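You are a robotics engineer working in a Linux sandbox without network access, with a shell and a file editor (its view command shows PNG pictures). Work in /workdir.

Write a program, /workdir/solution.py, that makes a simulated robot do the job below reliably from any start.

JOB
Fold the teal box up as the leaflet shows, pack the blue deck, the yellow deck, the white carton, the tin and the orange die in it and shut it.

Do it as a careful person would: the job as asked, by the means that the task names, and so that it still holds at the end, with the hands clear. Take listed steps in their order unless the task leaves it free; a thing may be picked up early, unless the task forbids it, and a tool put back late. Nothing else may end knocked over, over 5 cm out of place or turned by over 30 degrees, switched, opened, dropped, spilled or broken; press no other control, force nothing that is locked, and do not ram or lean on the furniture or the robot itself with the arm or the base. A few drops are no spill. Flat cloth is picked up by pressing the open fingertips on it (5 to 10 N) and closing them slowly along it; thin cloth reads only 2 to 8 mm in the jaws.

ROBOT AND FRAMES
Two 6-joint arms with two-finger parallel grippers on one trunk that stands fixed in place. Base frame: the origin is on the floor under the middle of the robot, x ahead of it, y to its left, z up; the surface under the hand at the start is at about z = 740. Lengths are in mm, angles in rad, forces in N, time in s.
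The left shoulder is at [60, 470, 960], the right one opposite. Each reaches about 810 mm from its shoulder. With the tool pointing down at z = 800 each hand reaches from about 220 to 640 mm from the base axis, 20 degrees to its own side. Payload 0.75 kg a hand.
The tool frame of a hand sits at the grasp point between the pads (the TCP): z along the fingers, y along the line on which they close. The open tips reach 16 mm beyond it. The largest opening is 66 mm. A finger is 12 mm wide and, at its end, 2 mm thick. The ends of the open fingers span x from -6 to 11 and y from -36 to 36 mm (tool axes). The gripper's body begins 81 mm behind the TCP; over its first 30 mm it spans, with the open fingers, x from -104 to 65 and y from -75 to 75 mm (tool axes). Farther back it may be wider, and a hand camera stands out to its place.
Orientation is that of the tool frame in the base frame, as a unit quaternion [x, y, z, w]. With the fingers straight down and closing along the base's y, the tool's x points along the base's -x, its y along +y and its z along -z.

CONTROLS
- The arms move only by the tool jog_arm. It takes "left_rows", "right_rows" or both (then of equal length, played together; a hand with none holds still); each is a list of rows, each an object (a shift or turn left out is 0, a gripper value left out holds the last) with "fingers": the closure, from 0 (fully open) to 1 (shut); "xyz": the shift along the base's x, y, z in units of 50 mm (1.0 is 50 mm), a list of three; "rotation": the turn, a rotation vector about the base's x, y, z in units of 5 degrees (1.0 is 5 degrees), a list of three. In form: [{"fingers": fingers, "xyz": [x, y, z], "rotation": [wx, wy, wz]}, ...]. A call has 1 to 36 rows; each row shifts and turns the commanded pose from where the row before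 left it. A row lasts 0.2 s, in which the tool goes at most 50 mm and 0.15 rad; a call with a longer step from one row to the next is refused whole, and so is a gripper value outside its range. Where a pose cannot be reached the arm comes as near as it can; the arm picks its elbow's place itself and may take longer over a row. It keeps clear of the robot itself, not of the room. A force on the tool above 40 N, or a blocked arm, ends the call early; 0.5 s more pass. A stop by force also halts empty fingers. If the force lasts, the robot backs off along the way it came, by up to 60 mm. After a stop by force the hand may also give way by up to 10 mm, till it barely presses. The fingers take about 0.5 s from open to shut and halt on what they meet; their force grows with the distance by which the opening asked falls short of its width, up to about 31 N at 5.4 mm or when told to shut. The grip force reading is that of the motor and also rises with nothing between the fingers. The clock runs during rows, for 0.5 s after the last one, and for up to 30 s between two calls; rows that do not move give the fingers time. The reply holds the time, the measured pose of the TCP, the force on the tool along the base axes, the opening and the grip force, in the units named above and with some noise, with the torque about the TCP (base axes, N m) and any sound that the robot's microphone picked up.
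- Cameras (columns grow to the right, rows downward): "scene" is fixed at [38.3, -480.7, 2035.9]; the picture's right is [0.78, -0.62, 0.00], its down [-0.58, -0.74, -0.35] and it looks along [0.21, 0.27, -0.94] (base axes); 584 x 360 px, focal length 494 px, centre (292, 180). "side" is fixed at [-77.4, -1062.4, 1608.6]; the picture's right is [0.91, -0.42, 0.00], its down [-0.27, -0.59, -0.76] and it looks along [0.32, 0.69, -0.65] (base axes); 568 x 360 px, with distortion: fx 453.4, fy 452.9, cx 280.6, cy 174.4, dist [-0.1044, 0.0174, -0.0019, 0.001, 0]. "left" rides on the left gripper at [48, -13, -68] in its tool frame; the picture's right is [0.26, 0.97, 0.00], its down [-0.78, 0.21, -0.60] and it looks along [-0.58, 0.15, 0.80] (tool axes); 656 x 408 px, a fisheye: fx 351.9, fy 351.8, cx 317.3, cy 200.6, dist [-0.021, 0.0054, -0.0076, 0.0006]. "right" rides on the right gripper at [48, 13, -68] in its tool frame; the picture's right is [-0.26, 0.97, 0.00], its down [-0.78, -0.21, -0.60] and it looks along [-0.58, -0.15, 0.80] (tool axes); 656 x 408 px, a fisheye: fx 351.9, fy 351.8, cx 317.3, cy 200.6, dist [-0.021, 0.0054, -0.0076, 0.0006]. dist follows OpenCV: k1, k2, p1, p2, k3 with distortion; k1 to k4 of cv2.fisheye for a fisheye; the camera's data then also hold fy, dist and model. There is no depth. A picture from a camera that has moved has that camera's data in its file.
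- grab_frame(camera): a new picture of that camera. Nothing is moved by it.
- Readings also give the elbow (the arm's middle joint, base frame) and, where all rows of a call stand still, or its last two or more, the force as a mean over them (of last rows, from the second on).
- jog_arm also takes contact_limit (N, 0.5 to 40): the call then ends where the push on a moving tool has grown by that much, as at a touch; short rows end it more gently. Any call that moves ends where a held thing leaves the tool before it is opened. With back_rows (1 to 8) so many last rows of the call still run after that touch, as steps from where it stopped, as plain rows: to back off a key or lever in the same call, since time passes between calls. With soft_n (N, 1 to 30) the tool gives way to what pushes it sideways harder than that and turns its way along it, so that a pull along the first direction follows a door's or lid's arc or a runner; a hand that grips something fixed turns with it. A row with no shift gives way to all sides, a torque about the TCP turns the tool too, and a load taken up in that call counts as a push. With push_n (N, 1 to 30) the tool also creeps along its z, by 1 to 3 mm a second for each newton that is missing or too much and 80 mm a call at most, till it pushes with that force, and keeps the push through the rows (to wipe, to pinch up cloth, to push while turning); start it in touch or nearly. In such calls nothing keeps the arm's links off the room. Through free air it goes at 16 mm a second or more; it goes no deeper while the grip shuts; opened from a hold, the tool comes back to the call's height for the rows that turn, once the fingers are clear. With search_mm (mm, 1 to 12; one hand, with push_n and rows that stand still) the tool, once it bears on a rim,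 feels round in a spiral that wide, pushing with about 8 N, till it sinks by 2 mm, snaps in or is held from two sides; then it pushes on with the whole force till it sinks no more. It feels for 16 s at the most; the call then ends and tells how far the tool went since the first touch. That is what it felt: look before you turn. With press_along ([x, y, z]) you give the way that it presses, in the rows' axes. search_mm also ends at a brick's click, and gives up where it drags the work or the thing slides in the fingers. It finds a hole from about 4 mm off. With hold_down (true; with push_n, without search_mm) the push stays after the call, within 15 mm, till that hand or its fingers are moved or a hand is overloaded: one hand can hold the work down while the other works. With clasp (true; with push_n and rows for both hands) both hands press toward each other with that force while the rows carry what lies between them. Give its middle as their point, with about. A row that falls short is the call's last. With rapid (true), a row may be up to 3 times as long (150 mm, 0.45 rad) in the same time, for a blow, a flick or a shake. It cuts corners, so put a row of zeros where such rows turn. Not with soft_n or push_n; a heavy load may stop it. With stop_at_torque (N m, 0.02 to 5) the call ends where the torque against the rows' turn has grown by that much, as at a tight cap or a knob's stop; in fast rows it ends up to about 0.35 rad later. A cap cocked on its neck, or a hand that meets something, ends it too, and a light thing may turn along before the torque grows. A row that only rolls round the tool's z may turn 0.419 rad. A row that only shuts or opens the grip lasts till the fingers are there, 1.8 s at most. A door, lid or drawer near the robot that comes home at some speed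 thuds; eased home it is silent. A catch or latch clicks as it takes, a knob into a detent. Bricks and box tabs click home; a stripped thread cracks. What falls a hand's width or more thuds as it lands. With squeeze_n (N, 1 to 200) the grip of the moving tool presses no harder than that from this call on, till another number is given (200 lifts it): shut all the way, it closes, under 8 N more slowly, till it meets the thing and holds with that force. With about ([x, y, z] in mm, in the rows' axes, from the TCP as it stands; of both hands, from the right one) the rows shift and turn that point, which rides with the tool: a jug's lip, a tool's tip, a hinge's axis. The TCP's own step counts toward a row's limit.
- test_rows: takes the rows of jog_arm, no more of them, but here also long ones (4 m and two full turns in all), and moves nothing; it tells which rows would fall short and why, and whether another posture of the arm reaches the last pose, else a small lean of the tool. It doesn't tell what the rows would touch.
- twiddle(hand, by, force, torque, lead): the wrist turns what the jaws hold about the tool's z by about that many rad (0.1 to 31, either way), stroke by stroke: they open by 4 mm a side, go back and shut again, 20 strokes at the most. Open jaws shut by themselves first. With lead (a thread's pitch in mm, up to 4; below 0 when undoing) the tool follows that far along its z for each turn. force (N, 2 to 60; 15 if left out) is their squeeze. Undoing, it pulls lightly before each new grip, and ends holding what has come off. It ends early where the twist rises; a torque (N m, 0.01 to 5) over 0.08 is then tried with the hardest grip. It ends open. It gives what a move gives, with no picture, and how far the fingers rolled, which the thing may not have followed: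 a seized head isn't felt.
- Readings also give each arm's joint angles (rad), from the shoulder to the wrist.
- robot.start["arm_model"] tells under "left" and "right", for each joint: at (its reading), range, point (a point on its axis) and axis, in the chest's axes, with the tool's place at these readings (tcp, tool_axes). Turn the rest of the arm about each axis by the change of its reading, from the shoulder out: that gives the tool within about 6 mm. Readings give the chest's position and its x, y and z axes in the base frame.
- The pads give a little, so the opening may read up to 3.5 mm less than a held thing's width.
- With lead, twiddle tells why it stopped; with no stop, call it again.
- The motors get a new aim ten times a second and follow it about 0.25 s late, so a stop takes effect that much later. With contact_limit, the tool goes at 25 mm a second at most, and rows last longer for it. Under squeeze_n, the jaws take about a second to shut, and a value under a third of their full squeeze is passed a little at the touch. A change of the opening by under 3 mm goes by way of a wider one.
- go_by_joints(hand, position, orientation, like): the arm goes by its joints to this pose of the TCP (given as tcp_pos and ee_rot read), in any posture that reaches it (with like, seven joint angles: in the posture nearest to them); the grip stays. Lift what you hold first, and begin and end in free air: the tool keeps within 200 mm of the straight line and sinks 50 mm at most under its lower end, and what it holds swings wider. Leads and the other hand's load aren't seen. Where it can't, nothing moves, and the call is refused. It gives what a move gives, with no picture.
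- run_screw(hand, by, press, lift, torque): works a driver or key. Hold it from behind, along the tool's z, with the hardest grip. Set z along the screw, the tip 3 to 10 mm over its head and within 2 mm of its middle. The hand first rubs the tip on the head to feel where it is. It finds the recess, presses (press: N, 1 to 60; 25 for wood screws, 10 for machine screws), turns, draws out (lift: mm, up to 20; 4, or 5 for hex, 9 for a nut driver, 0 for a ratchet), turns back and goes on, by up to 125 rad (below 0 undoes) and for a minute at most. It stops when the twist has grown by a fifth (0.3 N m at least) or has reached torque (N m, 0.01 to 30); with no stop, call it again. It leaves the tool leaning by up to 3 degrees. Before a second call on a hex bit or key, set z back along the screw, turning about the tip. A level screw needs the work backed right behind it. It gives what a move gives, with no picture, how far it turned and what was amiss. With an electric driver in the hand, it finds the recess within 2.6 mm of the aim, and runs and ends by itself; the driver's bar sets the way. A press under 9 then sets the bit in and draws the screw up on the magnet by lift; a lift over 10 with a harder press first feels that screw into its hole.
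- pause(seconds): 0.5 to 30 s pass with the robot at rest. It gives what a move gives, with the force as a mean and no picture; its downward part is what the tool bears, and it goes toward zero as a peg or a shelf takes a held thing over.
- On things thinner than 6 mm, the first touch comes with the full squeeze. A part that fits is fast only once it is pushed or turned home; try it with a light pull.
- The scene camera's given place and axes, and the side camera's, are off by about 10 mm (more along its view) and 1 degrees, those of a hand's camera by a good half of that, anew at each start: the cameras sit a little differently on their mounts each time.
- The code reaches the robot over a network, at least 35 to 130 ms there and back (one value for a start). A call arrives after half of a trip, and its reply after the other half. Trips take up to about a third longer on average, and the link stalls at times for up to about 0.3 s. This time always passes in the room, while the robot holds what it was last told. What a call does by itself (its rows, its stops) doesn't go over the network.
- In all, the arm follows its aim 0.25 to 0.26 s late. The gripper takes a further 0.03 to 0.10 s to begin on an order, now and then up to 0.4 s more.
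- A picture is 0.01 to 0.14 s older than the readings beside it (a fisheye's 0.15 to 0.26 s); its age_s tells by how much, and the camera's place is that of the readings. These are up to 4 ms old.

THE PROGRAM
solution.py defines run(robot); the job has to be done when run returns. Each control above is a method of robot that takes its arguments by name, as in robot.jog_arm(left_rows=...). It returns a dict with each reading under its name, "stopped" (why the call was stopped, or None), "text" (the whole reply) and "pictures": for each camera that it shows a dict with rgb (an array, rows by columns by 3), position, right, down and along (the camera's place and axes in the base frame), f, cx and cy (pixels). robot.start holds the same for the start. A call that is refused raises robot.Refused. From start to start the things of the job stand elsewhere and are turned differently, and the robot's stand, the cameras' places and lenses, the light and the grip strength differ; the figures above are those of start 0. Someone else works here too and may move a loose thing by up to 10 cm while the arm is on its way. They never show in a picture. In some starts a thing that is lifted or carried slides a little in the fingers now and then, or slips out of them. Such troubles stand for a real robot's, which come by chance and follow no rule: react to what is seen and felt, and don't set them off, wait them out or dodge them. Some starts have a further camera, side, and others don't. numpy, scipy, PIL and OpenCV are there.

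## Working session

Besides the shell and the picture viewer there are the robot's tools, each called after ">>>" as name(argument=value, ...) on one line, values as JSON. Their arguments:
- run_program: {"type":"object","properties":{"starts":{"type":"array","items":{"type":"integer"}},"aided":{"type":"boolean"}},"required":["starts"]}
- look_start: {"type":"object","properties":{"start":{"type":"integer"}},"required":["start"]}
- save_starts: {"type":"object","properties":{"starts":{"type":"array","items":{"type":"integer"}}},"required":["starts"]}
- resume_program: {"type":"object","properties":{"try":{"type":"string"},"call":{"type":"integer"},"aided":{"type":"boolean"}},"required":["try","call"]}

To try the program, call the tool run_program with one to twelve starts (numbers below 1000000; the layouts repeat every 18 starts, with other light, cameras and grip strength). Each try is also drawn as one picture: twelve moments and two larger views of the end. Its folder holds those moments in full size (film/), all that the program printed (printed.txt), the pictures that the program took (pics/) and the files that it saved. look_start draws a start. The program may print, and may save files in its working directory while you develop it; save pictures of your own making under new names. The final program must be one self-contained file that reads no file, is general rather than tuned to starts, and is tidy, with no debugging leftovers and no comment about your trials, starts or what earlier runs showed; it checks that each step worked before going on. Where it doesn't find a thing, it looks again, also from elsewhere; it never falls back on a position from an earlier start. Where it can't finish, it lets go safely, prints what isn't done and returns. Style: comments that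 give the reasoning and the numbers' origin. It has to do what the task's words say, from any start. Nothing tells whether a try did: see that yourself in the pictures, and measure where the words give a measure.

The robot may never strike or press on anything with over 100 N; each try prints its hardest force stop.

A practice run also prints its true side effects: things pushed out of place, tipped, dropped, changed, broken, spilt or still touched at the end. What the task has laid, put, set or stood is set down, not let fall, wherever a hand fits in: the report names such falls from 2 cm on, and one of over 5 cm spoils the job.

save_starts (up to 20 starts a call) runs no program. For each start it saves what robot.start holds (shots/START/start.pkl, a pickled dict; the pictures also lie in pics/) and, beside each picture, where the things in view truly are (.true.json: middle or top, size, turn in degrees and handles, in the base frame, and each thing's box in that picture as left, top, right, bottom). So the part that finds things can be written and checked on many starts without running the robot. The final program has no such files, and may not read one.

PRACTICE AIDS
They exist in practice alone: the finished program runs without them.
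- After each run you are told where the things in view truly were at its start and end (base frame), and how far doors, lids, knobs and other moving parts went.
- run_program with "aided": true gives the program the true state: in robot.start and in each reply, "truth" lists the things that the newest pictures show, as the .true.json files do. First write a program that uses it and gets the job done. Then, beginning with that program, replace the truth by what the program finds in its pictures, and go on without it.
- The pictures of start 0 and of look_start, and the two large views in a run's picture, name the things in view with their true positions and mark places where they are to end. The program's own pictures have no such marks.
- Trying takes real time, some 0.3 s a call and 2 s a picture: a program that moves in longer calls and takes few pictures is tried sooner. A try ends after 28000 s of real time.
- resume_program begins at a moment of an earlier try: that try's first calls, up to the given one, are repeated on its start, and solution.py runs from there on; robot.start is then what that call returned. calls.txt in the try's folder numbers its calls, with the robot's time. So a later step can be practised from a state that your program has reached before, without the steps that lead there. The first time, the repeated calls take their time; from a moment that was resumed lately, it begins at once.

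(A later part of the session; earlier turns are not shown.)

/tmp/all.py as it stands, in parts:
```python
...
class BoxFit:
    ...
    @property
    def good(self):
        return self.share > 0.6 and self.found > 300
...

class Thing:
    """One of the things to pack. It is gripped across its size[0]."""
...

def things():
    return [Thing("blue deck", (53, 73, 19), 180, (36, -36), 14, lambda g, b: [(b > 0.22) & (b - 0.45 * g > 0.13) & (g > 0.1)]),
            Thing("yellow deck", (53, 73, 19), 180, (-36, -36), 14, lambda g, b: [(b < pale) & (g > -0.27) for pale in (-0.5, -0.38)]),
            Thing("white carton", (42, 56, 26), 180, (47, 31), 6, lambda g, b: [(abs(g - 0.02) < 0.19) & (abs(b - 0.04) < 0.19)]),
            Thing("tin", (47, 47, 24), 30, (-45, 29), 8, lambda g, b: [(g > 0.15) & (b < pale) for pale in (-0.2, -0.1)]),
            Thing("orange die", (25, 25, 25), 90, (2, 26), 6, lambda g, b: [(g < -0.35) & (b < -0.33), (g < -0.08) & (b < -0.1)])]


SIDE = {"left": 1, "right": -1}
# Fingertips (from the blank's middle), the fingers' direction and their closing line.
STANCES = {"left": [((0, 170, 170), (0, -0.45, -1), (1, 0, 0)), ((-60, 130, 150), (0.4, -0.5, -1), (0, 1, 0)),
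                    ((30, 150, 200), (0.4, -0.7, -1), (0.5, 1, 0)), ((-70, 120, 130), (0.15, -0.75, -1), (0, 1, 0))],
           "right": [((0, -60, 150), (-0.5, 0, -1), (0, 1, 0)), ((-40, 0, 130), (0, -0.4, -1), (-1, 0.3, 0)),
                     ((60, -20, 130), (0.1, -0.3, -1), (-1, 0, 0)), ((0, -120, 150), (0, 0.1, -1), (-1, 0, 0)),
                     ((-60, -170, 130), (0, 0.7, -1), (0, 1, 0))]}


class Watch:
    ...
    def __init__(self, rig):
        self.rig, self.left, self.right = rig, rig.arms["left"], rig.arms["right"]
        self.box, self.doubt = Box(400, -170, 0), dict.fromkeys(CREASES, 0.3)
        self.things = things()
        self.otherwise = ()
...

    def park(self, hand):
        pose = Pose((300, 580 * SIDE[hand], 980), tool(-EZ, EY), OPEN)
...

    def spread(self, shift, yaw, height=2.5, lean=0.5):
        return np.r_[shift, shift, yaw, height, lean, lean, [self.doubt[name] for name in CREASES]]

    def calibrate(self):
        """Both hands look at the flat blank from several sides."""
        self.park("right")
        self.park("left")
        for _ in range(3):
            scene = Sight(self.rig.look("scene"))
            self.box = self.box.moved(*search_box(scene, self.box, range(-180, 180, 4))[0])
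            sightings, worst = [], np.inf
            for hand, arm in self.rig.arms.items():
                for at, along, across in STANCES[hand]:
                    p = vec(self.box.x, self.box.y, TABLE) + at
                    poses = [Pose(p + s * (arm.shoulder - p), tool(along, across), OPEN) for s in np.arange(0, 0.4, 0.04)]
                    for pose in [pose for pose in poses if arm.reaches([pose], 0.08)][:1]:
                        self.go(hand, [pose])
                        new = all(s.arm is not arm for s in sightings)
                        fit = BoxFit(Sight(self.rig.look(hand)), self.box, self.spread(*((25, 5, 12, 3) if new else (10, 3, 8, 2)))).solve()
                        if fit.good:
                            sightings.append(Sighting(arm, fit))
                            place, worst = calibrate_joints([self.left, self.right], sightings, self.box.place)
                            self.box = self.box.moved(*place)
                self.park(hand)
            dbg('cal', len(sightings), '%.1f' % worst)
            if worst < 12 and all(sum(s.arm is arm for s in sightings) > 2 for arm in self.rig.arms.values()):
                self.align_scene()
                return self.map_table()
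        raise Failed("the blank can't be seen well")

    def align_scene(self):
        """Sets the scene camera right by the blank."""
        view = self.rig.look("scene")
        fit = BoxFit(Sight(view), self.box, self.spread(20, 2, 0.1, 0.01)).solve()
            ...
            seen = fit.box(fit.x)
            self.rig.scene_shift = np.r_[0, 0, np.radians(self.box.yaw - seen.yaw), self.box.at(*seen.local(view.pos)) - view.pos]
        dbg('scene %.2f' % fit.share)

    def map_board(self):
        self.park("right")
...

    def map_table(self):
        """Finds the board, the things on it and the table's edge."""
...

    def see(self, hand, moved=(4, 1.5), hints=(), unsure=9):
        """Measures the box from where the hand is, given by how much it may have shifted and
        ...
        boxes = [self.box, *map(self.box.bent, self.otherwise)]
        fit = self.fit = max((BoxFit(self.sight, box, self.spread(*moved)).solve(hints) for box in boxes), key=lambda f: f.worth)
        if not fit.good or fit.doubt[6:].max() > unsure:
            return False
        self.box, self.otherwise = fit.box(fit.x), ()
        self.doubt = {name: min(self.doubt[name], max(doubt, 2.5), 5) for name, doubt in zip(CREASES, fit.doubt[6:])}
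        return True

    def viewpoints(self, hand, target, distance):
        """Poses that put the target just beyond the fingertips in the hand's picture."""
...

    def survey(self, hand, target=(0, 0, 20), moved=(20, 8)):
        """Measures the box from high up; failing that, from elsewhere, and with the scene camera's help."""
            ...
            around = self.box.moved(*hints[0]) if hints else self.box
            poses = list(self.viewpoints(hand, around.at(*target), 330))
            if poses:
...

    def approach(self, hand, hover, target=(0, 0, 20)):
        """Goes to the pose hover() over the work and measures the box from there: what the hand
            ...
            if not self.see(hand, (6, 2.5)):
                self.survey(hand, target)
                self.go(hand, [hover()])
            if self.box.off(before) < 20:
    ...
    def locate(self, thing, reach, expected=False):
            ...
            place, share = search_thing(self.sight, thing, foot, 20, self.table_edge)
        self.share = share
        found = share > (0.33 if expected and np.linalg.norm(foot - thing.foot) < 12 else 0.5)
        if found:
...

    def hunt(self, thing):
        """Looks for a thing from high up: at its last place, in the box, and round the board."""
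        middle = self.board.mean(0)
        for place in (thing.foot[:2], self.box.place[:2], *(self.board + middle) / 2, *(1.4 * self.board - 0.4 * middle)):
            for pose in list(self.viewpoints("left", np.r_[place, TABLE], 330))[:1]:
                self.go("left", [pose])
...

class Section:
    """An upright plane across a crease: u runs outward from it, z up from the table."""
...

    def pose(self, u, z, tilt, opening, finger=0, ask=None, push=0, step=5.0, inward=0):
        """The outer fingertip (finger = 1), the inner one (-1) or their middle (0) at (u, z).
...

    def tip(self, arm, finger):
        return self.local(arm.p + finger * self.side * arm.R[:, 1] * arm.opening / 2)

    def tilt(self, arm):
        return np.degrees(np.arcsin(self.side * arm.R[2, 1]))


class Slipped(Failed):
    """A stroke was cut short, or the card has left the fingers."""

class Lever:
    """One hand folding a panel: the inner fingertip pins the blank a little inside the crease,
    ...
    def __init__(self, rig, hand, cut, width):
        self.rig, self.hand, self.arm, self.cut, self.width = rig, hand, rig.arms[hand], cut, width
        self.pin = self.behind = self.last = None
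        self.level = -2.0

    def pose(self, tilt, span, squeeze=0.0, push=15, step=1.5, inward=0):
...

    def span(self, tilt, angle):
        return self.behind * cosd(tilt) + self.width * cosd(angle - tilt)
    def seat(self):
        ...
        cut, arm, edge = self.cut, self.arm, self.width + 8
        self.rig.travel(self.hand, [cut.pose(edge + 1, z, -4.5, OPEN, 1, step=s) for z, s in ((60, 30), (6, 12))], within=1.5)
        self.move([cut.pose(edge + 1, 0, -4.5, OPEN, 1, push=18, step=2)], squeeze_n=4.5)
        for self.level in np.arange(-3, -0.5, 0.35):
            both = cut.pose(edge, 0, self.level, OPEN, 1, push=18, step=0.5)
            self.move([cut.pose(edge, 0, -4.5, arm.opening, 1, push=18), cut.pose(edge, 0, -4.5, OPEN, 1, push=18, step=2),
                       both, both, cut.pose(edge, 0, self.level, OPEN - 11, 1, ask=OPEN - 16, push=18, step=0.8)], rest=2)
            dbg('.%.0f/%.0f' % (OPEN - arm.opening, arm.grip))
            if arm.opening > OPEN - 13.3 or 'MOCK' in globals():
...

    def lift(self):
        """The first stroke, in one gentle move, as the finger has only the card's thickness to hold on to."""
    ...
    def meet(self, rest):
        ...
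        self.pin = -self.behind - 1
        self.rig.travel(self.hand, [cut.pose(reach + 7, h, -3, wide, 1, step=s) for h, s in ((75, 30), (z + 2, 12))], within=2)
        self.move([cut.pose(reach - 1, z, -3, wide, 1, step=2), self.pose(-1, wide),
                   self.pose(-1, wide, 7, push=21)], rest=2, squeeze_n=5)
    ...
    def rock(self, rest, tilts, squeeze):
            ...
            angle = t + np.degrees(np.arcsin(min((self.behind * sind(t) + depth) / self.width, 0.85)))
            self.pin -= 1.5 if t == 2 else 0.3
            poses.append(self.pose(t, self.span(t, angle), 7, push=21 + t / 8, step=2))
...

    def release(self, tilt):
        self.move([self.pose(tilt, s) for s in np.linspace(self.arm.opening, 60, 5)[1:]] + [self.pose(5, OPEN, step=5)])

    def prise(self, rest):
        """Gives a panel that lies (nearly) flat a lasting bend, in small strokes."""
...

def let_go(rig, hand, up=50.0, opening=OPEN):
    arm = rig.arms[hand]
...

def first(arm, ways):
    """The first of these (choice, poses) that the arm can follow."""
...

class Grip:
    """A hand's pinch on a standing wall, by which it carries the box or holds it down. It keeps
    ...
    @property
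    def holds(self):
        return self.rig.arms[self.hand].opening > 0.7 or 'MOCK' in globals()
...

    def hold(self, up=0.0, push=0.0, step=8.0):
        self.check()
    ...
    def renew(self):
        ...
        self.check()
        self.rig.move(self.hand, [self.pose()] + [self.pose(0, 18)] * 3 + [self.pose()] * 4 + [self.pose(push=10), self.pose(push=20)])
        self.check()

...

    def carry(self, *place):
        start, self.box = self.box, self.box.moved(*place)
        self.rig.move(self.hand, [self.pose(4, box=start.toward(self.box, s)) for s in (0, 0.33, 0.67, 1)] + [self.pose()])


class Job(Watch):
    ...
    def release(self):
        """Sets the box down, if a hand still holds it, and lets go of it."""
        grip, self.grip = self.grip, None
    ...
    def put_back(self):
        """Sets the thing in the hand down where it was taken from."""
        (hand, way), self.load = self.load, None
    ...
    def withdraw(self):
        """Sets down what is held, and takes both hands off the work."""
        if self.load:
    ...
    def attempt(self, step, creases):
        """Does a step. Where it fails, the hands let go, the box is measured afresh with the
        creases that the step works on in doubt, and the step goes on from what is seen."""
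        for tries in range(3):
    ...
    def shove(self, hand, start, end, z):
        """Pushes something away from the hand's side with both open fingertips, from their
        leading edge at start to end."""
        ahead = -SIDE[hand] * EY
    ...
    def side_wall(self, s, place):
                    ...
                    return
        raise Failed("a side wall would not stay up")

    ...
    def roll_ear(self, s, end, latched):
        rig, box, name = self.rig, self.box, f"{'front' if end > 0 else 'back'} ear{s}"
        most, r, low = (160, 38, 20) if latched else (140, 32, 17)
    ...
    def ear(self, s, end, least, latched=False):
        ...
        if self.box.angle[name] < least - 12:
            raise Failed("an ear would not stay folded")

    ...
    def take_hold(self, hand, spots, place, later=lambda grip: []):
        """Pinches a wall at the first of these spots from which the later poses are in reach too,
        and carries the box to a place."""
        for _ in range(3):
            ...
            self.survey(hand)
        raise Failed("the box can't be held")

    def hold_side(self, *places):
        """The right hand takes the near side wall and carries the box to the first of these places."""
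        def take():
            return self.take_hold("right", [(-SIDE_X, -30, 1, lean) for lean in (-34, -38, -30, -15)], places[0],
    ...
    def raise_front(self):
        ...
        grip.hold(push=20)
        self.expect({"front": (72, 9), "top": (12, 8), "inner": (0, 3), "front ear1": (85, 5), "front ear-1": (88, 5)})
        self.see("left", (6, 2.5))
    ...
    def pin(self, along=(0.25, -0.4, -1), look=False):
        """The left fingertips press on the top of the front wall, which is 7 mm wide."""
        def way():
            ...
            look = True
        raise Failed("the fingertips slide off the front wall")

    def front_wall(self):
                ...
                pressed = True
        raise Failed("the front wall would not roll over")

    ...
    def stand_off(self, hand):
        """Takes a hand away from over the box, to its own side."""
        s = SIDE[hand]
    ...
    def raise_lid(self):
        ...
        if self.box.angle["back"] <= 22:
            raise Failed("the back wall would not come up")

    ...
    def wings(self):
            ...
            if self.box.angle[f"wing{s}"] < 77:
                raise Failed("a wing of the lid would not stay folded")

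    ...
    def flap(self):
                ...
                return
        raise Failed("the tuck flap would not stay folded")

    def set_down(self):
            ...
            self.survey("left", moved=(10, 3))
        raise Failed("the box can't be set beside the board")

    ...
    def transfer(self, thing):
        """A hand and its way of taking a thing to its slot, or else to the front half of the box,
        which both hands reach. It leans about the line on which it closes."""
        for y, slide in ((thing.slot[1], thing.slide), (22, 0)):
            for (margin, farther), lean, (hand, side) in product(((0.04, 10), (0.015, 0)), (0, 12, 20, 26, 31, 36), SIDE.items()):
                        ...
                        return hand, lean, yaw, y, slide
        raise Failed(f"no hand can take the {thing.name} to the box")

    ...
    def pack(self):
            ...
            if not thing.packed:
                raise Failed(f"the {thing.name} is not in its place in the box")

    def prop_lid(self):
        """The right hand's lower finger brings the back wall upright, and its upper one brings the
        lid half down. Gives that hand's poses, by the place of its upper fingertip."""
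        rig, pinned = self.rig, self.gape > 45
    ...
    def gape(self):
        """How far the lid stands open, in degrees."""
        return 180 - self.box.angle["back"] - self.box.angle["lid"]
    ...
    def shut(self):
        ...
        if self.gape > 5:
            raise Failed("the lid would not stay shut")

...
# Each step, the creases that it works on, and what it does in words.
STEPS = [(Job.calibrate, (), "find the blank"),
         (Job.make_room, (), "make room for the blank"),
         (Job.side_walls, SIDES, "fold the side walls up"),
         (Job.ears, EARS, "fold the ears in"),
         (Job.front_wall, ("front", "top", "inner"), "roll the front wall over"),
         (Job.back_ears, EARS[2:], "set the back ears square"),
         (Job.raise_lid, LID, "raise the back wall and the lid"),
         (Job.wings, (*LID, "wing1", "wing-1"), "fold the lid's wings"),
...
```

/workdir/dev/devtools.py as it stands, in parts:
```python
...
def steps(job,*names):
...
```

```bash
cd /workdir; cat > /tmp/t2.py <<'EOF'
exec(open('/workdir/dev/ed.py').read())
doc(E,'def good(self)',"A right fit finds most of the model's borders. Under 300 pixels of them don't fix the box.")
# ---- watch
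doc(W,'class Thing',"One of the things to pack. It is gripped across its size[0], and looks the same again after a turn by its period. Its slot is its place in the box; it is lowered so far (slide) before that, clear of the things behind it, and then slid back. colour(green, blue) gives one or more masks that may be it.")
between(W,'def things():','SIDE = {','''def things():
    """In the order of the task. Each is gripped along the box's x, so the fingers come down in the gaps
    between the slots: two decks at the back, and the carton, the die and the tin in the front row."""
    return [Thing("blue deck", (53, 73, 19), 180, (36, -36), 14,
                  lambda g, b: [(b > 0.22) & (b - 0.45 * g > 0.13) & (g > 0.1)]),
            Thing("yellow deck", (53, 73, 19), 180, (-36, -36), 14,
                  lambda g, b: [(b < pale) & (g > -0.27) for pale in (-0.5, -0.38)]),
            Thing("white carton", (42, 56, 26), 180, (47, 31), 6,
                  lambda g, b: [(abs(g - 0.02) < 0.19) & (abs(b - 0.04) < 0.19)]),
            Thing("tin", (47, 47, 24), 30, (-45, 29), 8,
                  lambda g, b: [(g > 0.15) & (b < pale) for pale in (-0.2, -0.1)]),
            Thing("orange die", (25, 25, 25), 90, (2, 26), 6,
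                  lambda g, b: [(g < -0.35) & (b < -0.33), (g < -0.08) & (b < -0.1)])]


''')
sub(W,"# Fingertips (from the blank's middle), the fingers' direction and their closing line.\n","# Poses for calibrating, spread over those in which each hand works: the fingertips (from the blank's\n# middle), the fingers' direction and their closing line.\n")
sub(W,"        self.box, self.doubt = Box(400, -170, 0), dict.fromkeys(CREASES, 0.3)\n","        self.box = Box(*np.mean(WORKSPACE, axis=0), 0)     # flat; it is searched for all over the table\n        self.doubt = dict.fromkeys(CREASES, 0.3)\n")
doc(W,'def park(',"Takes a hand out of the scene camera's view of the table.")
doc(W,'def spread(',"How far each unknown of a fit may be off. A calibrated hand errs by about 2.5 mm in height and half a degree in lean.")
between(W,'    def calibrate(self):','    def align_scene','''    def calibrate(self):
        """The hands lie some mm and degrees off their readings. Both look at the flat blank from
        several sides, which gives their joints' offsets and the blank's place."""
        self.park("right")
        self.park("left")
        for _ in range(3):
            scene = Sight(self.rig.look("scene"))
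            self.box = self.box.moved(*search_box(scene, self.box, range(-180, 180, 4))[0])
            sightings, worst = [], np.inf
            for hand, arm in self.rig.arms.items():
                for at, along, across in STANCES[hand]:
                    p = vec(self.box.x, self.box.y, TABLE) + at
                    poses = [Pose(p + s * (arm.shoulder - p), tool(along, across), OPEN) for s in np.arange(0, 0.4, 0.04)]
                    for pose in [pose for pose in poses if arm.reaches([pose], 0.08)][:1]:
                        self.go(hand, [pose])
                        errors = (10, 3, 8, 2) if any(s.arm is arm for s in sightings) else (25, 5, 12, 3)
                        fit = BoxFit(Sight(self.rig.look(hand)), self.box, self.spread(*errors)).solve()
                        if fit.good:
                            sightings.append(Sighting(arm, fit))
                            place, worst = calibrate_joints([self.left, self.right], sightings, self.box.place)
                            self.box = self.box.moved(*place)
                self.park(hand)
            dbg('cal', len(sightings), '%.1f' % worst)
            # The pictures don't agree where the blank has been moved between them.
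            if worst < 12 and all(sum(s.arm is arm for s in sightings) > 2 for arm in self.rig.arms.values()):
                self.align_scene()
                return self.map_table()
        raise Failed("the blank can't be seen well")

'''.replace('''poses = [Pose(p + s * (arm.shoulder - p), tool(along, across), OPEN) for s in np.arange(0, 0.4, 0.04)]''','''poses = [Pose(p + nearer * (arm.shoulder - p), tool(along, across), OPEN)
                             for nearer in np.arange(0, 0.4, 0.04)]'''))
sub(W,"            self.rig.scene_shift = np.r_[0, 0, np.radians(self.box.yaw - seen.yaw), self.box.at(*seen.local(view.pos)) - view.pos]\n",
"            shift = self.box.at(*seen.local(view.pos)) - view.pos\n            self.rig.scene_shift = np.r_[0, 0, np.radians(self.box.yaw - seen.yaw), shift]\n")
doc(W,'def map_board',"Finds the board's corners, and the y of its edge toward the blank.")
doc(W,'def map_table',"Finds the board, the table's edge and the things. A thing that doesn't show here is looked for over the board by the hand that is to take it.")
doc(W,'def see(self, hand',"Measures the box from where the hand is, given by how much it may have shifted and turned. Tells whether the picture showed it, with no crease more unsure than so many degrees.")
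sub(W,"        fit = self.fit = max((BoxFit(self.sight, box, self.spread(*moved)).solve(hints) for box in boxes), key=lambda f: f.worth)\n",
"        fit = max((BoxFit(self.sight, box, self.spread(*moved)).solve(hints) for box in boxes), key=lambda f: f.worth)\n        self.fit = fit  #DEV\n")
note(W,'self.doubt = {name: min(self.doubt[name]','Creases creep and are brushed against, so some doubt stays on each that has been bent.')
sub(W,"def viewpoints(self, hand, target, distance):","def viewpoints(self, hand, target, distance=330):")
doc(W,'def viewpoints',"Poses that put the target just beyond the fingertips in the hand's picture. From 330 mm the whole box is in view.")
sub(W,"around.at(*target), 330))","around.at(*target)))")
sub(W,"np.r_[place, TABLE], 330))","np.r_[place, TABLE]))")
doc(W,'def survey(',"Measures the box from high up; failing that, from elsewhere, and with the scene camera's help. The angle of a flat or narrow panel hardly shows from anywhere, so the last looks ask for less.")
sub(W,"def approach(self, hand, hover, target=(0, 0, 20)):","def approach(self, hand, hover):")
sub(W,"self.survey(hand, target)\n","self.survey(hand)\n")
sub(W,"        self.share = share\n","        self.share = share  #DEV\n")
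sub(W,"        for place in (thing.foot[:2], self.box.place[:2], *(self.board + middle) / 2, *(1.4 * self.board - 0.4 * middle)):\n",
"        on, beside = (self.board + middle) / 2, 1.4 * self.board - 0.4 * middle\n        for place in (thing.foot[:2], self.box.place[:2], *on, *beside):\n")
doc(W,'def hunt',"Looks for a thing from high up: at its last place, in the box, on the board and round it, and at last with the scene camera.")
# ---- fold
doc(G,'class Section',"An upright plane across a crease at (x, y) of the box: u runs outward from it, z up from the table. The hand closes within the plane, with its camera to the given side, and may lean out of it.")
doc(G,'def pose(self, u, z, tilt',"The outer fingertip (finger = 1), the inner one (-1) or their middle (0) at (u, z). A positive tilt leans the hand inward, which raises the outer finger. To squeeze, ask for less than the opening. The push is downward, inward is one against u.")
between(G,'    def tip(self, arm, finger):','class Slipped','''    def tip(self, arm, finger):
        """Where a fingertip of that arm is, as (u, z)."""
        return self.local(arm.p + finger * self.side * arm.R[:, 1] * arm.opening / 2)


''')
doc(G,'class Lever',"One hand raising a side wall of the loose blank: the inner fingertip pins the floor a little inside the crease, and the outer finger works on the wall's cut edge. All forces stay between the two fingers.\nThe edge is only 2.5 mm high and holds by friction alone, which needs a squeeze of about 7 N along the panel. The pin has to press down about three times as hard, or it slides.")
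sub(G,'''        self.pin = self.behind = self.last = None
        self.level = -2.0
''','''        self.pin = None       # the inner fingertip's u
        self.behind = None    # how far inside the crease it stands on the card
        self.last = None      # the last pose; the next stroke starts there, as the soft arm lags under load
        self.level = -2.0     # the tilt with one fingertip on the card and one on the table
''')
doc(G,'def span(self, tilt, angle)','The opening at which the outer finger meets the edge of a panel at this angle.')
sub(G,"                       both, both, cut.pose(edge, 0, self.level, OPEN - 11, 1, ask=OPEN - 16, push=18, step=0.8)], rest=2)\n",
"                       both, both, shut], rest=2)\n")
sub(G,"            both = cut.pose(edge, 0, self.level, OPEN, 1, push=18, step=0.5)\n",
"            both = cut.pose(edge, 0, self.level, OPEN, 1, push=18, step=0.5)\n            shut = cut.pose(edge, 0, self.level, OPEN - 11, 1, ask=OPEN - 16, push=18, step=0.8)\n")
sub(G,"            self.move([cut.pose(edge, 0, -4.5, arm.opening, 1, push=18), cut.pose(edge, 0, -4.5, OPEN, 1, push=18, step=2),\n                       both, both, shut], rest=2)\n",
"            self.move([cut.pose(edge, 0, -4.5, arm.opening, 1, push=18),\n                       cut.pose(edge, 0, -4.5, OPEN, 1, push=18, step=2), both, both, shut], rest=2)\n")
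sub(G,"        self.rig.travel(self.hand, [cut.pose(edge + 1, z, -4.5, OPEN, 1, step=s) for z, s in ((60, 30), (6, 12))], within=1.5)\n",
"        down = [cut.pose(edge + 1, z, -4.5, OPEN, 1, step=s) for z, s in ((60, 30), (6, 12))]\n        self.rig.travel(self.hand, down, within=1.5)\n")
note(G,'for self.level in np.arange','The true tilt is known to a degree only, so it is raised bit by bit till the fingers halt on the edge, short of the 16 mm by which they are told to close.')
doc(G,'def lift(self)',"The first stroke, in one gentle move, as the finger has only the card's thickness to hold on to. Tells whether the edge is still squeezed.")
sub(G,"        self.rig.travel(self.hand, [cut.pose(reach + 7, h, -3, wide, 1, step=s) for h, s in ((75, 30), (z + 2, 12))], within=2)\n",
"        down = [cut.pose(reach + 7, h, -3, wide, 1, step=s) for h, s in ((75, 30), (z + 2, 12))]\n        self.rig.travel(self.hand, down, within=2)\n")
note(G,'self.pin -= 1.5 if t == 2','The command creeps inward, which keeps the outer finger drawn against the edge.')
doc(G,'def release(self, tilt)','Opens slowly, so that the panel springs back without throwing the blank aside.')
sub(G,"        self.move([self.pose(tilt, s) for s in np.linspace(self.arm.opening, 60, 5)[1:]] + [self.pose(5, OPEN, step=5)])\n",
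"        spans = np.linspace(self.arm.opening, 60, 5)[1:]\n        self.move([self.pose(tilt, span) for span in spans] + [self.pose(5, OPEN, step=5)])\n")
doc(G,'def prise',"Gives a panel that lies (nearly) flat a lasting bend. Each stroke leaves its edge higher, so the next one takes it farther up the finger and bends it more.")
doc(G,'def let_go','Takes the push off, opens slowly and goes up.')
doc(G,'def first(','The choice of the first of these (choice, poses) that the arm can follow: with room to spare in its joints, if there is such a one.')
doc(G,'class Grip',"A hand's pinch on a standing wall, by which it carries the box or holds it down. It keeps to the box as its own hand has seen it. The fingertips are so high (tips) over the table.")
doc(G,'def holds(self)','Empty jaws shut to 0; on the card they read about 2 mm.')
doc(G,'def hold(self, up','Lifts the box by so much, or presses it down.')
sub(G,"        self.rig.move(self.hand, [self.pose()] + [self.pose(0, 18)] * 3 + [self.pose()] * 4 + [self.pose(push=10), self.pose(push=20)])\n",
"        again = [self.pose()] + [self.pose(0, 18)] * 3 + [self.pose()] * 4\n        self.rig.move(self.hand, again + [self.pose(push=10), self.pose(push=20)])\n")
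sub(G,"        self.rig.move(self.hand, [self.pose(4, box=start.toward(self.box, s)) for s in (0, 0.33, 0.67, 1)] + [self.pose()])\n",
"        way = [self.pose(4, box=start.toward(self.box, s)) for s in (0, 0.33, 0.67, 1)]\n        self.rig.move(self.hand, way + [self.pose()])\n")
doc(G,'def carry(','Takes the box to a place, just clear of the table.')
EOF
python3 /tmp/t2.py && ./build.sh exp/all.py; awk 'length>120 {print FILENAME": "FNR}' src/[a-g]*.py; grep -n "approach(" src/*.py | grep -c "), ("; sed -n 1,3p src/h_job.py
```

```text
src/f_watch.py: 25
0


class Job(Watch):
```

```bash
cd /workdir; cat > src/h_job.py <<'EOF'


# ---------------------------------------------------------------- holding and moving the box

class Handling(Watch):
    """Makes room on the table, holds and carries the box, and recovers from a failed step."""

    grip = None           # by which a hand holds the box
    load = None           # the hand that carries a thing, and the way to put that back
    board_home = None     # where the board was, if it had to be moved

    @property
    def near_x(self):
        """The nearest place for the folded box: the hands keep off the robot's stand, and the box's
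        middle stays well on the table."""
        return max(350, self.table_edge + 60)

    @property
    def blank_y(self):
        """The place for the blank. It ends 175 mm from its middle, and a finger needs 40 mm more."""
        return min(self.board_edge - 215, -175)

    @property
    def front_place(self):
        """The place at which the left hand reaches the front wall best, with the board clear of it."""
        return 388, min(self.board_edge - 122, -100), 0

    @property
    def gape(self):
        """How far the lid stands open, in degrees."""
        return 180 - self.box.angle["back"] - self.box.angle["lid"]

    def front_cut(self, x, lean=0):
        return Section(self.box, x, END_Y, (0, 1), (-1, 0), lean)

    def back_cut(self, x):
        return Section(self.box, x, -END_Y, (0, -1), (-1, 0))

    def stand_off(self, hand):
        """Takes a hand away from over the box, to its own side."""
        s = SIDE[hand]
        if s * self.box.local(self.rig.arms[hand].p)[1] < 220:
            self.go(hand, [Pose(self.box.at(-20, s * 260, 230), self.box.R @ tool((0, -0.55 * s, -1), EY), OPEN)])

    def take_hold(self, hand, spots, place, later=lambda grip: []):
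        """Pinches a wall at the first of these spots from which the later poses are in reach too,
        and carries the box to a place."""
        for _ in range(3):
            if not self.grip:
                grips = (Grip(self.rig, hand, self.box, *spot) for spot in spots)
                ways = ((g, [g.pose(60), g.pose(), g.pose(box=Box(*place)), *later(g)]) for g in grips)
                self.grip = first(self.rig.arms[hand], ways)
                self.grip.take()
            if self.grip.holds:
                self.grip.carry(*place)
                self.box = self.box.moved(*place)
            if self.grip.holds:
                return self.grip
            self.release()
            self.survey(hand)
        raise Failed("the box can't be held")

    def release(self):
        """Sets the box down, if a hand still holds it, and lets go of it."""
        grip, self.grip = self.grip, None
        if grip:
            if grip.holds:
                self.rig.move(grip.hand, [grip.pose()])
            let_go(self.rig, grip.hand, 75, 44)

    def square(self, x):
        """Sets the loose box straight, by whichever side wall is in reach."""
        spots = [(s * SIDE_X, -10, camera, -camera * lean)
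                 for lean in (0, 15, 25, 35) for s in (1, -1) for camera in (-1, 1)]
        self.take_hold("right", spots, (x, self.blank_y, 0))
        self.release()
        self.survey("right", moved=(12, 4))

    def hold_side(self, *places):
        """The right hand takes the near side wall and carries the box to the first of these places.
        It leans to the back, which leaves the front to the left hand."""
        def take():
            return self.take_hold("right", [(-SIDE_X, -30, 1, lean) for lean in (-34, -38, -30, -15)], places[0],
                                  lambda grip: [grip.cut(Box(*place)).holding(78, 13) for place in places])
        try:
            return take()
        except OutOfReach:
            self.square(395)
            return take()

    def hold_front(self, *place):
        """The left hand takes the front wall, above the things if any are packed, and carries the
        box to a place."""
        self.stand_off("right")
        tips = 33 if any(thing.packed for thing in self.things) else 14
        return self.take_hold("left", [(-45, 78, -1, lean, tips) for lean in (10, 18, 25)], place)

    def pin(self, along=(0.25, -0.4, -1), look=False):
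        """The left fingertips press on the top of the front wall, which is 7 mm wide."""
        def way():
            ways = [[Pose(self.box.at(-30, 78, z), self.box.R @ tool(along, k * EX), opening, -push * EZ, step)
                     for z, opening, push, step in ((80, OPEN * look, 0, 30), (50, 0, 0, 8), (45, 0, 22, 1.5))]
                    for k in (1, -1)]
            return first(self.left, ((w, w) for w in ways))
        for _ in range(3):
            if look:
                self.approach("left", lambda: way()[0])
            self.go("left", way()[:2], within=2)
            self.rig.move("left", way()[2:], rest=3)
            self.note("left")
            # Beside the wall, the push of 22 N would take them down to about 23 mm.
            if self.box.local(self.left.p)[2] > 33:
                return
            back_off(self.rig, "left")
            look = True
        raise Failed("the fingertips slide off the front wall")

    def shove(self, hand, start, end, z):
        """Pushes something away from the hand's side with both open fingertips, from their
        leading edge at start to end. At z = 0 they press lightly on the table, so as not to ride up."""
        ahead = -SIDE[hand] * EY
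        back = end - 15 * ahead[:2]
        path = (start, 70, 30), (start, 6, 12), (start, 0, 2), (end, 0, 6), (back, 4, 8), (back, 70, 20)
        ways = [[Pose(vec(*p, TABLE + z + up + TIP_HALF * sind(lean)) - TIP_HALF * ahead,
                      tool(sind(lean) * ahead - cosd(lean) * EZ, k * EX), OPEN, -6 * EZ * (z + up == 0), step)
                 for p, up, step in path] for lean in (15, 25, 35, 45) for k in (1, -1)]
        way = first(self.rig.arms[hand], ((w, w) for w in ways))
        self.go(hand, way[:2], within=1.5)
        self.rig.move(hand, way[2:])

    def make_room(self):
        """The left arm reaches the front wall only with the box at y = -140 or so at the farthest.
        A board that lies in the way of that is pushed aside for the time being."""
        for _ in range(3):
            if self.board_edge < -15:
                middle = self.board.mean(0)
                self.board_home = middle if self.board_home is None else self.board_home
                self.shove("right", vec(middle[0], self.board_edge - 20), vec(middle[0] - 10, 32), 0)
                self.map_table()
        if self.board_edge < -15:
            raise Failed("the board would not slide aside")

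    def put_board_back(self):
        """To within 25 mm, half of what is allowed. The shut box is pushed out of its way first."""
        for _ in range(4):
            self.map_board()
            shift = self.board_home - self.board.mean(0)
            if np.linalg.norm(shift) < 25:
                return
            front, edge = self.box.at(0, END_Y)[:2], self.board_edge + shift[1]
            if front[1] > edge - 10:
                self.shove("left", front + (0, 20), vec(front[0], edge - 20), 22)
                self.box = self.box.moved(self.box.x, edge - 20 - END_Y, self.box.yaw)
                self.survey("left")
            far = self.board[np.argsort(self.board[:, 1])[2:]].mean(0)
            self.shove("left", far + (0, 20), far + shift, 0)
        raise Failed("the board would not slide back")

    def put_back(self):
        """Sets the thing in the hand down where it was taken from."""
        (hand, way), self.load = self.load, None
        arm = self.rig.arms[hand]
        top = arm.fk(arm.raised(arm.true_q, way[0].p[2]))[0]
        self.rig.move(hand, [Pose(top, arm.R, step=10), *way], loaded=True, rest=2)

    def withdraw(self):
        """Sets down what is held, and takes both hands off the work."""
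        if self.load:
            with suppress(Failed):
                self.put_back()
        for hand, arm in self.rig.arms.items():
            if arm.p[2] < TABLE + 220 and not (self.grip and self.grip.hand == hand):
                back_off(self.rig, hand)
        with suppress(Failed):
            self.release()

    def attempt(self, step, creases):
        """Does a step. Where it fails, the hands let go, the box is measured afresh with the
        creases that the step works on in doubt, and the step goes on from what is seen."""
        for tries in range(3):
            try:
                if tries and creases:
                    self.stand_off("left")
                    self.expect({name: (self.box.angle[name], 25) for name in creases})
                    self.survey("right", (0, -60, 30), (40, 15))
                return step(self)
            except Failed as trouble:
                dbg('RETRY', trouble, '\n')
                reason = trouble
                self.withdraw()
        raise reason


# ---------------------------------------------------------------- the leaflet's pictures 2 to 6

class Walls(Handling):
    """Side walls up, ears in, and the front wall rolled over them till its tabs click in."""

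    def slide(self, x, y):
        """Drags the flat blank under the open fingertips. They hold better on the card than it
        does on the table; the 12 mm more make up for what the soft arm trails."""
        def ways():
            far = vec(x, y) + 12 * unit(vec(x, y) - self.box.place[:2])
            for lean in (0, 15, 25, 35):
                for outward, camera in (((1, 0), (0, -1)), ((0, 1), (-1, 0))):
                    start, end = (Section(box, 0, -40, outward, camera, lean)
                                  for box in (self.box, self.box.moved(*far, self.box.yaw)))
                    poses = [start.pose(0, 70, 0, OPEN, step=30), start.pose(0, 10, 0, OPEN, step=12),
                             start.pose(0, CARD, 0, OPEN, push=12, step=1.5),
                             end.pose(0, CARD, 0, OPEN, push=12, step=6)]
                    yield poses, poses
        self.approach("right", lambda: first(self.right, ways())[0])
        poses = first(self.right, ways())
        self.rig.go("right", poses[:2], within=2)
        self.rig.move("right", poses[2:3], rest=2)
        self.rig.move("right", poses[3:], rest=3)
        let_go(self.rig, "right", 70)
        self.box = self.box.moved(x, y, self.box.yaw)
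        self.survey("right")

    def lever_cut(self, s):
        """A plane across side wall s in which the right hand can do a Lever's first and last poses."""
        def ways():
            for lean, y, camera in product((0, 12, 20), (-10, -30, 15, -45, 40), (-1, 1)):
                cut = Section(self.box, s * SIDE_X, y, (s, 0), (0, camera), -camera * lean)
                yield cut, [cut.pose(54, 70, -4, OPEN, 1), cut.pose(54, -8, -4, OPEN, 1),
                            cut.pose(-34, 0, 38, 30, -1), cut.pose(-34, 0, 38, 12, -1)]
        return first(self.right, ways())

    def lever(self, s, firm):
        """One go at a side wall, of the kind that its present angle calls for."""
        name = f"side{s}"
        rest, lever = self.box.angle[name], Lever(self.rig, "right", self.lever_cut(s), WALL)
        # After a slip, as after a good stroke, the next picture tells how far the wall has got.
        with suppress(Slipped):
            if rest < 10 and firm:
                dbg('firm')
                lever.wrench(29 + 3 * s)
            elif rest < 19:
                lever.prise(rest)
            else:
                lever.turn_over(rest)
        let_go(self.rig, "right", 70)
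        self.expect({name: (rest + (5 if rest < 10 and firm else 20 if rest < 19 else 35), 20)})
        if not self.see("right", (12, 3)):
            self.survey("right")

    def roll_wall(self, s, place):
        """Pinches a half raised side wall, carries the blank to a place by it, and bends the wall to
        143 degrees against the table, from which it springs back to about 80."""
        rig, name = self.rig, f"side{s}"
        start = max(self.box.angle[name], 75)

        def arc(grip, angles, box=None):
            return [grip.cut(box).holding(a, 17, 0, 1) for a in angles]
        grips = [Grip(rig, "right", self.box, s * SIDE_X, y, camera, -camera * lean)
                 for lean, y, camera in product((0, 15, 25), (-10, -35), (-1, 1))]
        ways = ((g, [g.cut().holding(start, 75), *arc(g, (start, 90)), *arc(g, (90, 143), Box(*place))]) for g in grips)
        grip = first(self.right, ways)
        cut = grip.cut()
        self.go("right", [cut.holding(start, 70, 50, step=30), cut.holding(start, 17, 50, 1, 12)], within=2.5)
        rig.move("right", arc(grip, [start]), rest=3, squeeze_n=200)
        if grip.holds:
            grip.carry(*place)
            rig.move("right", arc(grip, (100, 115, 130, 143)), rest=22)
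            rig.move("right", arc(grip, (125, 105, 88)))
        let_go(rig, "right", 70, 46)
        self.box = grip.box
        self.expect({name: (80, 20)})
        self.survey("right", moved=(12, 4))

    def side_wall(self, s, place):
        def hover():
            return self.lever_cut(s).pose(WALL + 5, 70, -4, OPEN, 1, step=30)
        name = f"side{s}"
        self.approach("right", hover)
        for k in range(14):
            if self.box.angle[name] < 50:
                # Each stroke draws the blank along, and any nearer the tilted hand would meet the stand.
                if self.box.x < 335:
                    self.slide(368, self.box.y)
                    self.approach("right", hover)
                # Some edges slip off in the gentle stroke and some in the firm one, so they take turns.
                self.lever(s, firm=k % 2 == (s < 0))
            else:
                self.roll_wall(s, place)
                if self.box.angle[name] > 70 and self.box.off(Box(*place)) < 40:
                    return
        raise Failed("a side wall would not stay up")

    def side_walls(self):
        """The far wall is first. By it the blank is set square, with the near wall's edge (140 mm
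        from the middle) and room for a fingertip on the table."""
        for _ in range(3):
            # Beyond 520 mm from the shoulder the hand can't stand upright at the far edge.
            if np.linalg.norm((self.box.at(SIDE_X, 0) - self.right.shoulder)[:2]) > 520:
                self.slide(368, min(self.box.y, self.blank_y - 5))
        self.side_wall(1, (max(397, self.table_edge + 155), self.blank_y, 0))
        self.side_wall(-1, (382, self.blank_y, 0))

    def roll_ear(self, s, end, latched):
        """Pinches an ear from above and swings it round its crease. The loose box follows part of
        the way; once the front wall is latched and held, an ear can be bent farther."""
        rig, box, name = self.rig, self.box, ear_name(s, end)
        most, r, low = (160, 38, 20) if latched else (140, 32, 17)

        def pose(side, angle, up=low, opening=0.0, step=5.0):
            # An ear past the square stands on the floor, and so holds its wall at about 82 degrees.
            wall = 89 if latched else np.interp(angle, (30, 90), (89, 82))
            return box.bent({name: angle, f"side{s}": wall}).holding(
                name, s * (SIDE_X + up), end * (EAR_Y + r), (-s, 0), side, opening, step)
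        now = box.angle[name]
        angles = np.linspace(now, most, 7)
        side = first(self.right, ((k, [pose(k, a) for a in angles]) for k in (1, -1)))
        self.go("right", [pose(side, now, 70, 40), pose(side, now, low, 40, 12)], within=2)
        rig.move("right", [pose(side, now)], rest=3, squeeze_n=200)
        rig.move("right", [pose(side, a, step=5 if a < 115 else 0.8) for a in angles], rest=15)
        self.note("right")
        # The ear is led back to where it stays by itself, or it would kick the box as the jaws open.
        free = 0.58 * most
        rig.move("right", [pose(side, 110), pose(side, free), *[pose(side, free, opening=30)] * 2,
                           pose(side, free, 70, 30, 15)])
        self.expect({name: (max(now, 55), 20)})
        self.survey("right", (s * 30, end * 30, 20), (4, 2) if latched else (20, 8))

    def ear(self, s, end, least, latched=False):
        name = ear_name(s, end)
        for _ in range(4):
            if self.box.angle[name] < least:
                # The gripper's body swings out some 100 mm beyond the crease. It is to stay over the
                # near part of the table, where the blank lay and nothing else stands.
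                if not latched and self.box.at(s * SIDE_X, end * EAR_Y)[0] > 495:
                    self.square(378)
                try:
                    self.roll_ear(s, end, latched)
                except OutOfReach:
                    if latched:
                        raise
                    self.square(395 - 12 * s)
        if self.box.angle[name] < least - 12:
            raise Failed("an ear would not stay folded")

    def ears(self):
        """From about 60 degrees on, the rising front wall pushes an ear home instead of jamming on it."""
        self.ear(1, 1, 62)
        ears = [(1, -1), (-1, -1), (-1, 1)]
        while ears:
            # The loose box turns along with an ear, so the next one is to turn it back.
            ears.sort(key=lambda ear: ear[0] * ear[1] * self.box.yaw)
            self.ear(*ears.pop(0), 62)

    def raise_front(self):
        """The right hand lifts the box, so that a left finger gets under the flat front wall, and
        then holds it down. The finger sweeps the wall upright and bends its top over the ears."""
        rig, left, end = self.rig, self.left, self.front_place
        grip = self.hold_side((max(395, self.table_edge + 112), min(self.board_edge - 215, -165), 0), end)

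        def outer(u, z, tilt=-40, opening=OPEN, step=5, lean=0):
            return self.front_cut(-55, lean).pose(u, z, tilt, opening, 1, step=step)
        # Flat, the wall with its top and the inner wall ends at u = 94.
        self.approach("left", lambda: outer(100, 90, step=30))
        grip.hold(32)
        rig.go("left", [outer(100, 70, step=30), outer(100, 18, step=12)], within=2.5)
        rig.move("left", [outer(88, 8), outer(70, 7)])
        # The side wall leans in meanwhile, so that its ear passes inside the front wall's end.
        grip.wall = 78
        grip.hold(push=15, step=3)
        rig.move("left", [outer(70 * cosd(a), 70 * sind(a)) for a in (10, 25, 40, 55, 70)])
        self.note("left")
        # With the wall up, both hands take the box toward the left arm, which the rest needs.
        grip.hold(push=4)
        self.box = grip.box = self.box.moved(*end)
        rig.play({"left": left.plan([outer(8, 72, opening=40, step=6, lean=10)]),
                  "right": self.right.plan([grip.pose(push=4, step=6)])})
        grip.wall = 89
        grip.hold(push=20)
        self.expect({"front": (72, 9), "top": (12, 8), "inner": (0, 3), "front ear1": (85, 5), "front ear-1": (88, 5)})
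        self.see("left", (6, 2.5))
        # An arc of 30 mm round the wall's top.
        arc = [outer(-3.5 - 30 * sind(a), 47 + 30 * cosd(a), -40 + a / 9, 32, 3, 10) for a in (0, 20, 40, 60, 80, 90)]
        rig.move("left", arc, rest=8)
        self.note("left")
        rig.move("left", [outer(-20, 75, -32, 32, lean=10), outer(35, 105, -30, 20, 15, 10),
                          outer(70, 110, -30, OPEN, 15, 10)])
        self.expect({"front": (51, 20), "top": (34, 12), "inner": (2, 4),
                     "front ear1": (82, 5), "front ear-1": (86, 5)})
        if not self.see("left"):
            self.survey("left")

    def roll_over(self):
        """The left hand's outer finger keeps the front wall upright while its inner one folds the
        inner wall down. The jaws then squeeze the two together, and the tabs are pushed into their slots."""
        rig, cut, clicks = self.rig, self.front_cut(-52, 10), self.rig.clicks

        def inner(u, z, tilt, opening, down=0, inward=0, step=4):
            return cut.pose(u, z, tilt, opening, -1, push=down, inward=inward, step=step)
        if self.box.angle["inner"] < 30:
            # The shut fingers sweep the wall up again, and open as the inner one passes over its top.
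            rig.go("left", [inner(70, 95, -25, 0, step=10), inner(65, 52, -25, 0, step=10)])
            sweep = (50, -25, 0), (62, -30, 0), (75, -38, 28), (90, -44, 56)
            rig.move("left", [inner(73 * cosd(a), 73 * sind(a), tilt, opening) for a, tilt, opening in sweep])
            rig.move("left", [inner(-24, 69, -46, 60, inward=2)])
        else:
            # A wall that has sprung out again is curled already, so the outer finger takes it from below.
            front = self.box.angle["front"]
            rig.go("left", [cut.pose(WALL * cosd(front) + 9, z, -42, 62, 1, step=15)
                            for z in (70, max(14, WALL * sind(front) - 14))])
            rig.move("left", [cut.pose(2 + 25 * cosd(a), 25 * sind(a), -42, 62, 1, inward=2, step=4)
                              for a in (35, 55, 75, 88)])
        rig.move("left", [inner(-35, 55, -42, 56, 5)], squeeze_n=25)
        # As the hand rights itself, the opening keeps the outer fingertip on the wall's face (u = 2.5).
        fold = (-37, 38, -24, 8), (-32, 25, -10, 7), (-27, 14, -2, 7), (-26, 3, 0, 10)
        rig.move("left", [inner(u, z, tilt, (2.5 - u) / cosd(tilt), down, step=3) for u, z, tilt, down in fold], rest=2)
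        for _ in range(3):
            rig.move("left", [inner(-26, 3, 0, 28, 4), inner(-17, 3, 0, 18, 2, step=2), inner(-8, 6, 0, 9, step=1.5),
                              inner(-5, 9, 0, 3, step=1)], rest=3, squeeze_n=200)
            self.note("left")
            # The double wall is 9.5 mm thick. Over 13 mm, the inner wall's edge is caught on the floor.
            if self.left.opening < 13:
                break
            rig.move("left", [inner(-29, 10, 0, 31), inner(-29, 3, 0, 31, 10, step=2)], rest=2)
        # Under a light squeeze the pads slide down the wall and drag its tabs home: one click for each.
        for k, squeeze in enumerate((6, 6, 8, 4.5, 10)):
            if rig.clicks < clicks + 2 and self.left.opening < 13:
                if k:
                    rig.move("left", [inner(-10, 4, 0, 13, step=1), inner(-10, 13, 0, 13, step=2),
                                      inner(-5, 13, 0, 3, step=1)], rest=3, squeeze_n=200)
                rig.move("left", [inner(-5, 9, 0, 3)] * 3 + [inner(-5, 3, 0, 3, 10 + 1.5 * squeeze, step=0.5)],
                         rest=3, squeeze_n=squeeze)
                self.note("left")
        rig.move("left", [cut.pose(-3.5, 6, 0, 30)] * 2, squeeze_n=200)
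        self.check_front()

    def check_front(self):
        """Lets go of the front wall and looks whether it stays latched or springs out."""
        cut = self.front_cut(-52, 10)
        self.rig.move("left", [cut.pose(-3.5, 60, -8, 36, step=15), cut.pose(0, 100, -15, OPEN, step=15)])
        self.expect({"front": (89, 8), "top": (83, 8), "inner": (96, 8), "front ear1": (87, 3), "front ear-1": (88, 3),
                     "side1": (89, 3), "side-1": (89, 2)}, {"front": 48, "top": 54, "inner": 60, "side1": 83})
        if not self.see("left"):
            self.survey("left")

    def front_wall(self):
        """Done when the wall has been pressed home, and either both tabs have clicked or it is seen to stay."""
        rig, clicks, pressed = self.rig, self.rig.clicks, False
        for _ in range(8):
            if self.box.angle["front"] < 22:
                self.release()
                self.raise_front()
            elif not self.grip:
                self.hold_side(self.front_place).hold(push=20)
                self.survey("left", (0, 60, 20), (10, 3))
            elif self.box.angle["front"] < 75:
                self.roll_over()
                pressed = False
            else:
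                self.pin()
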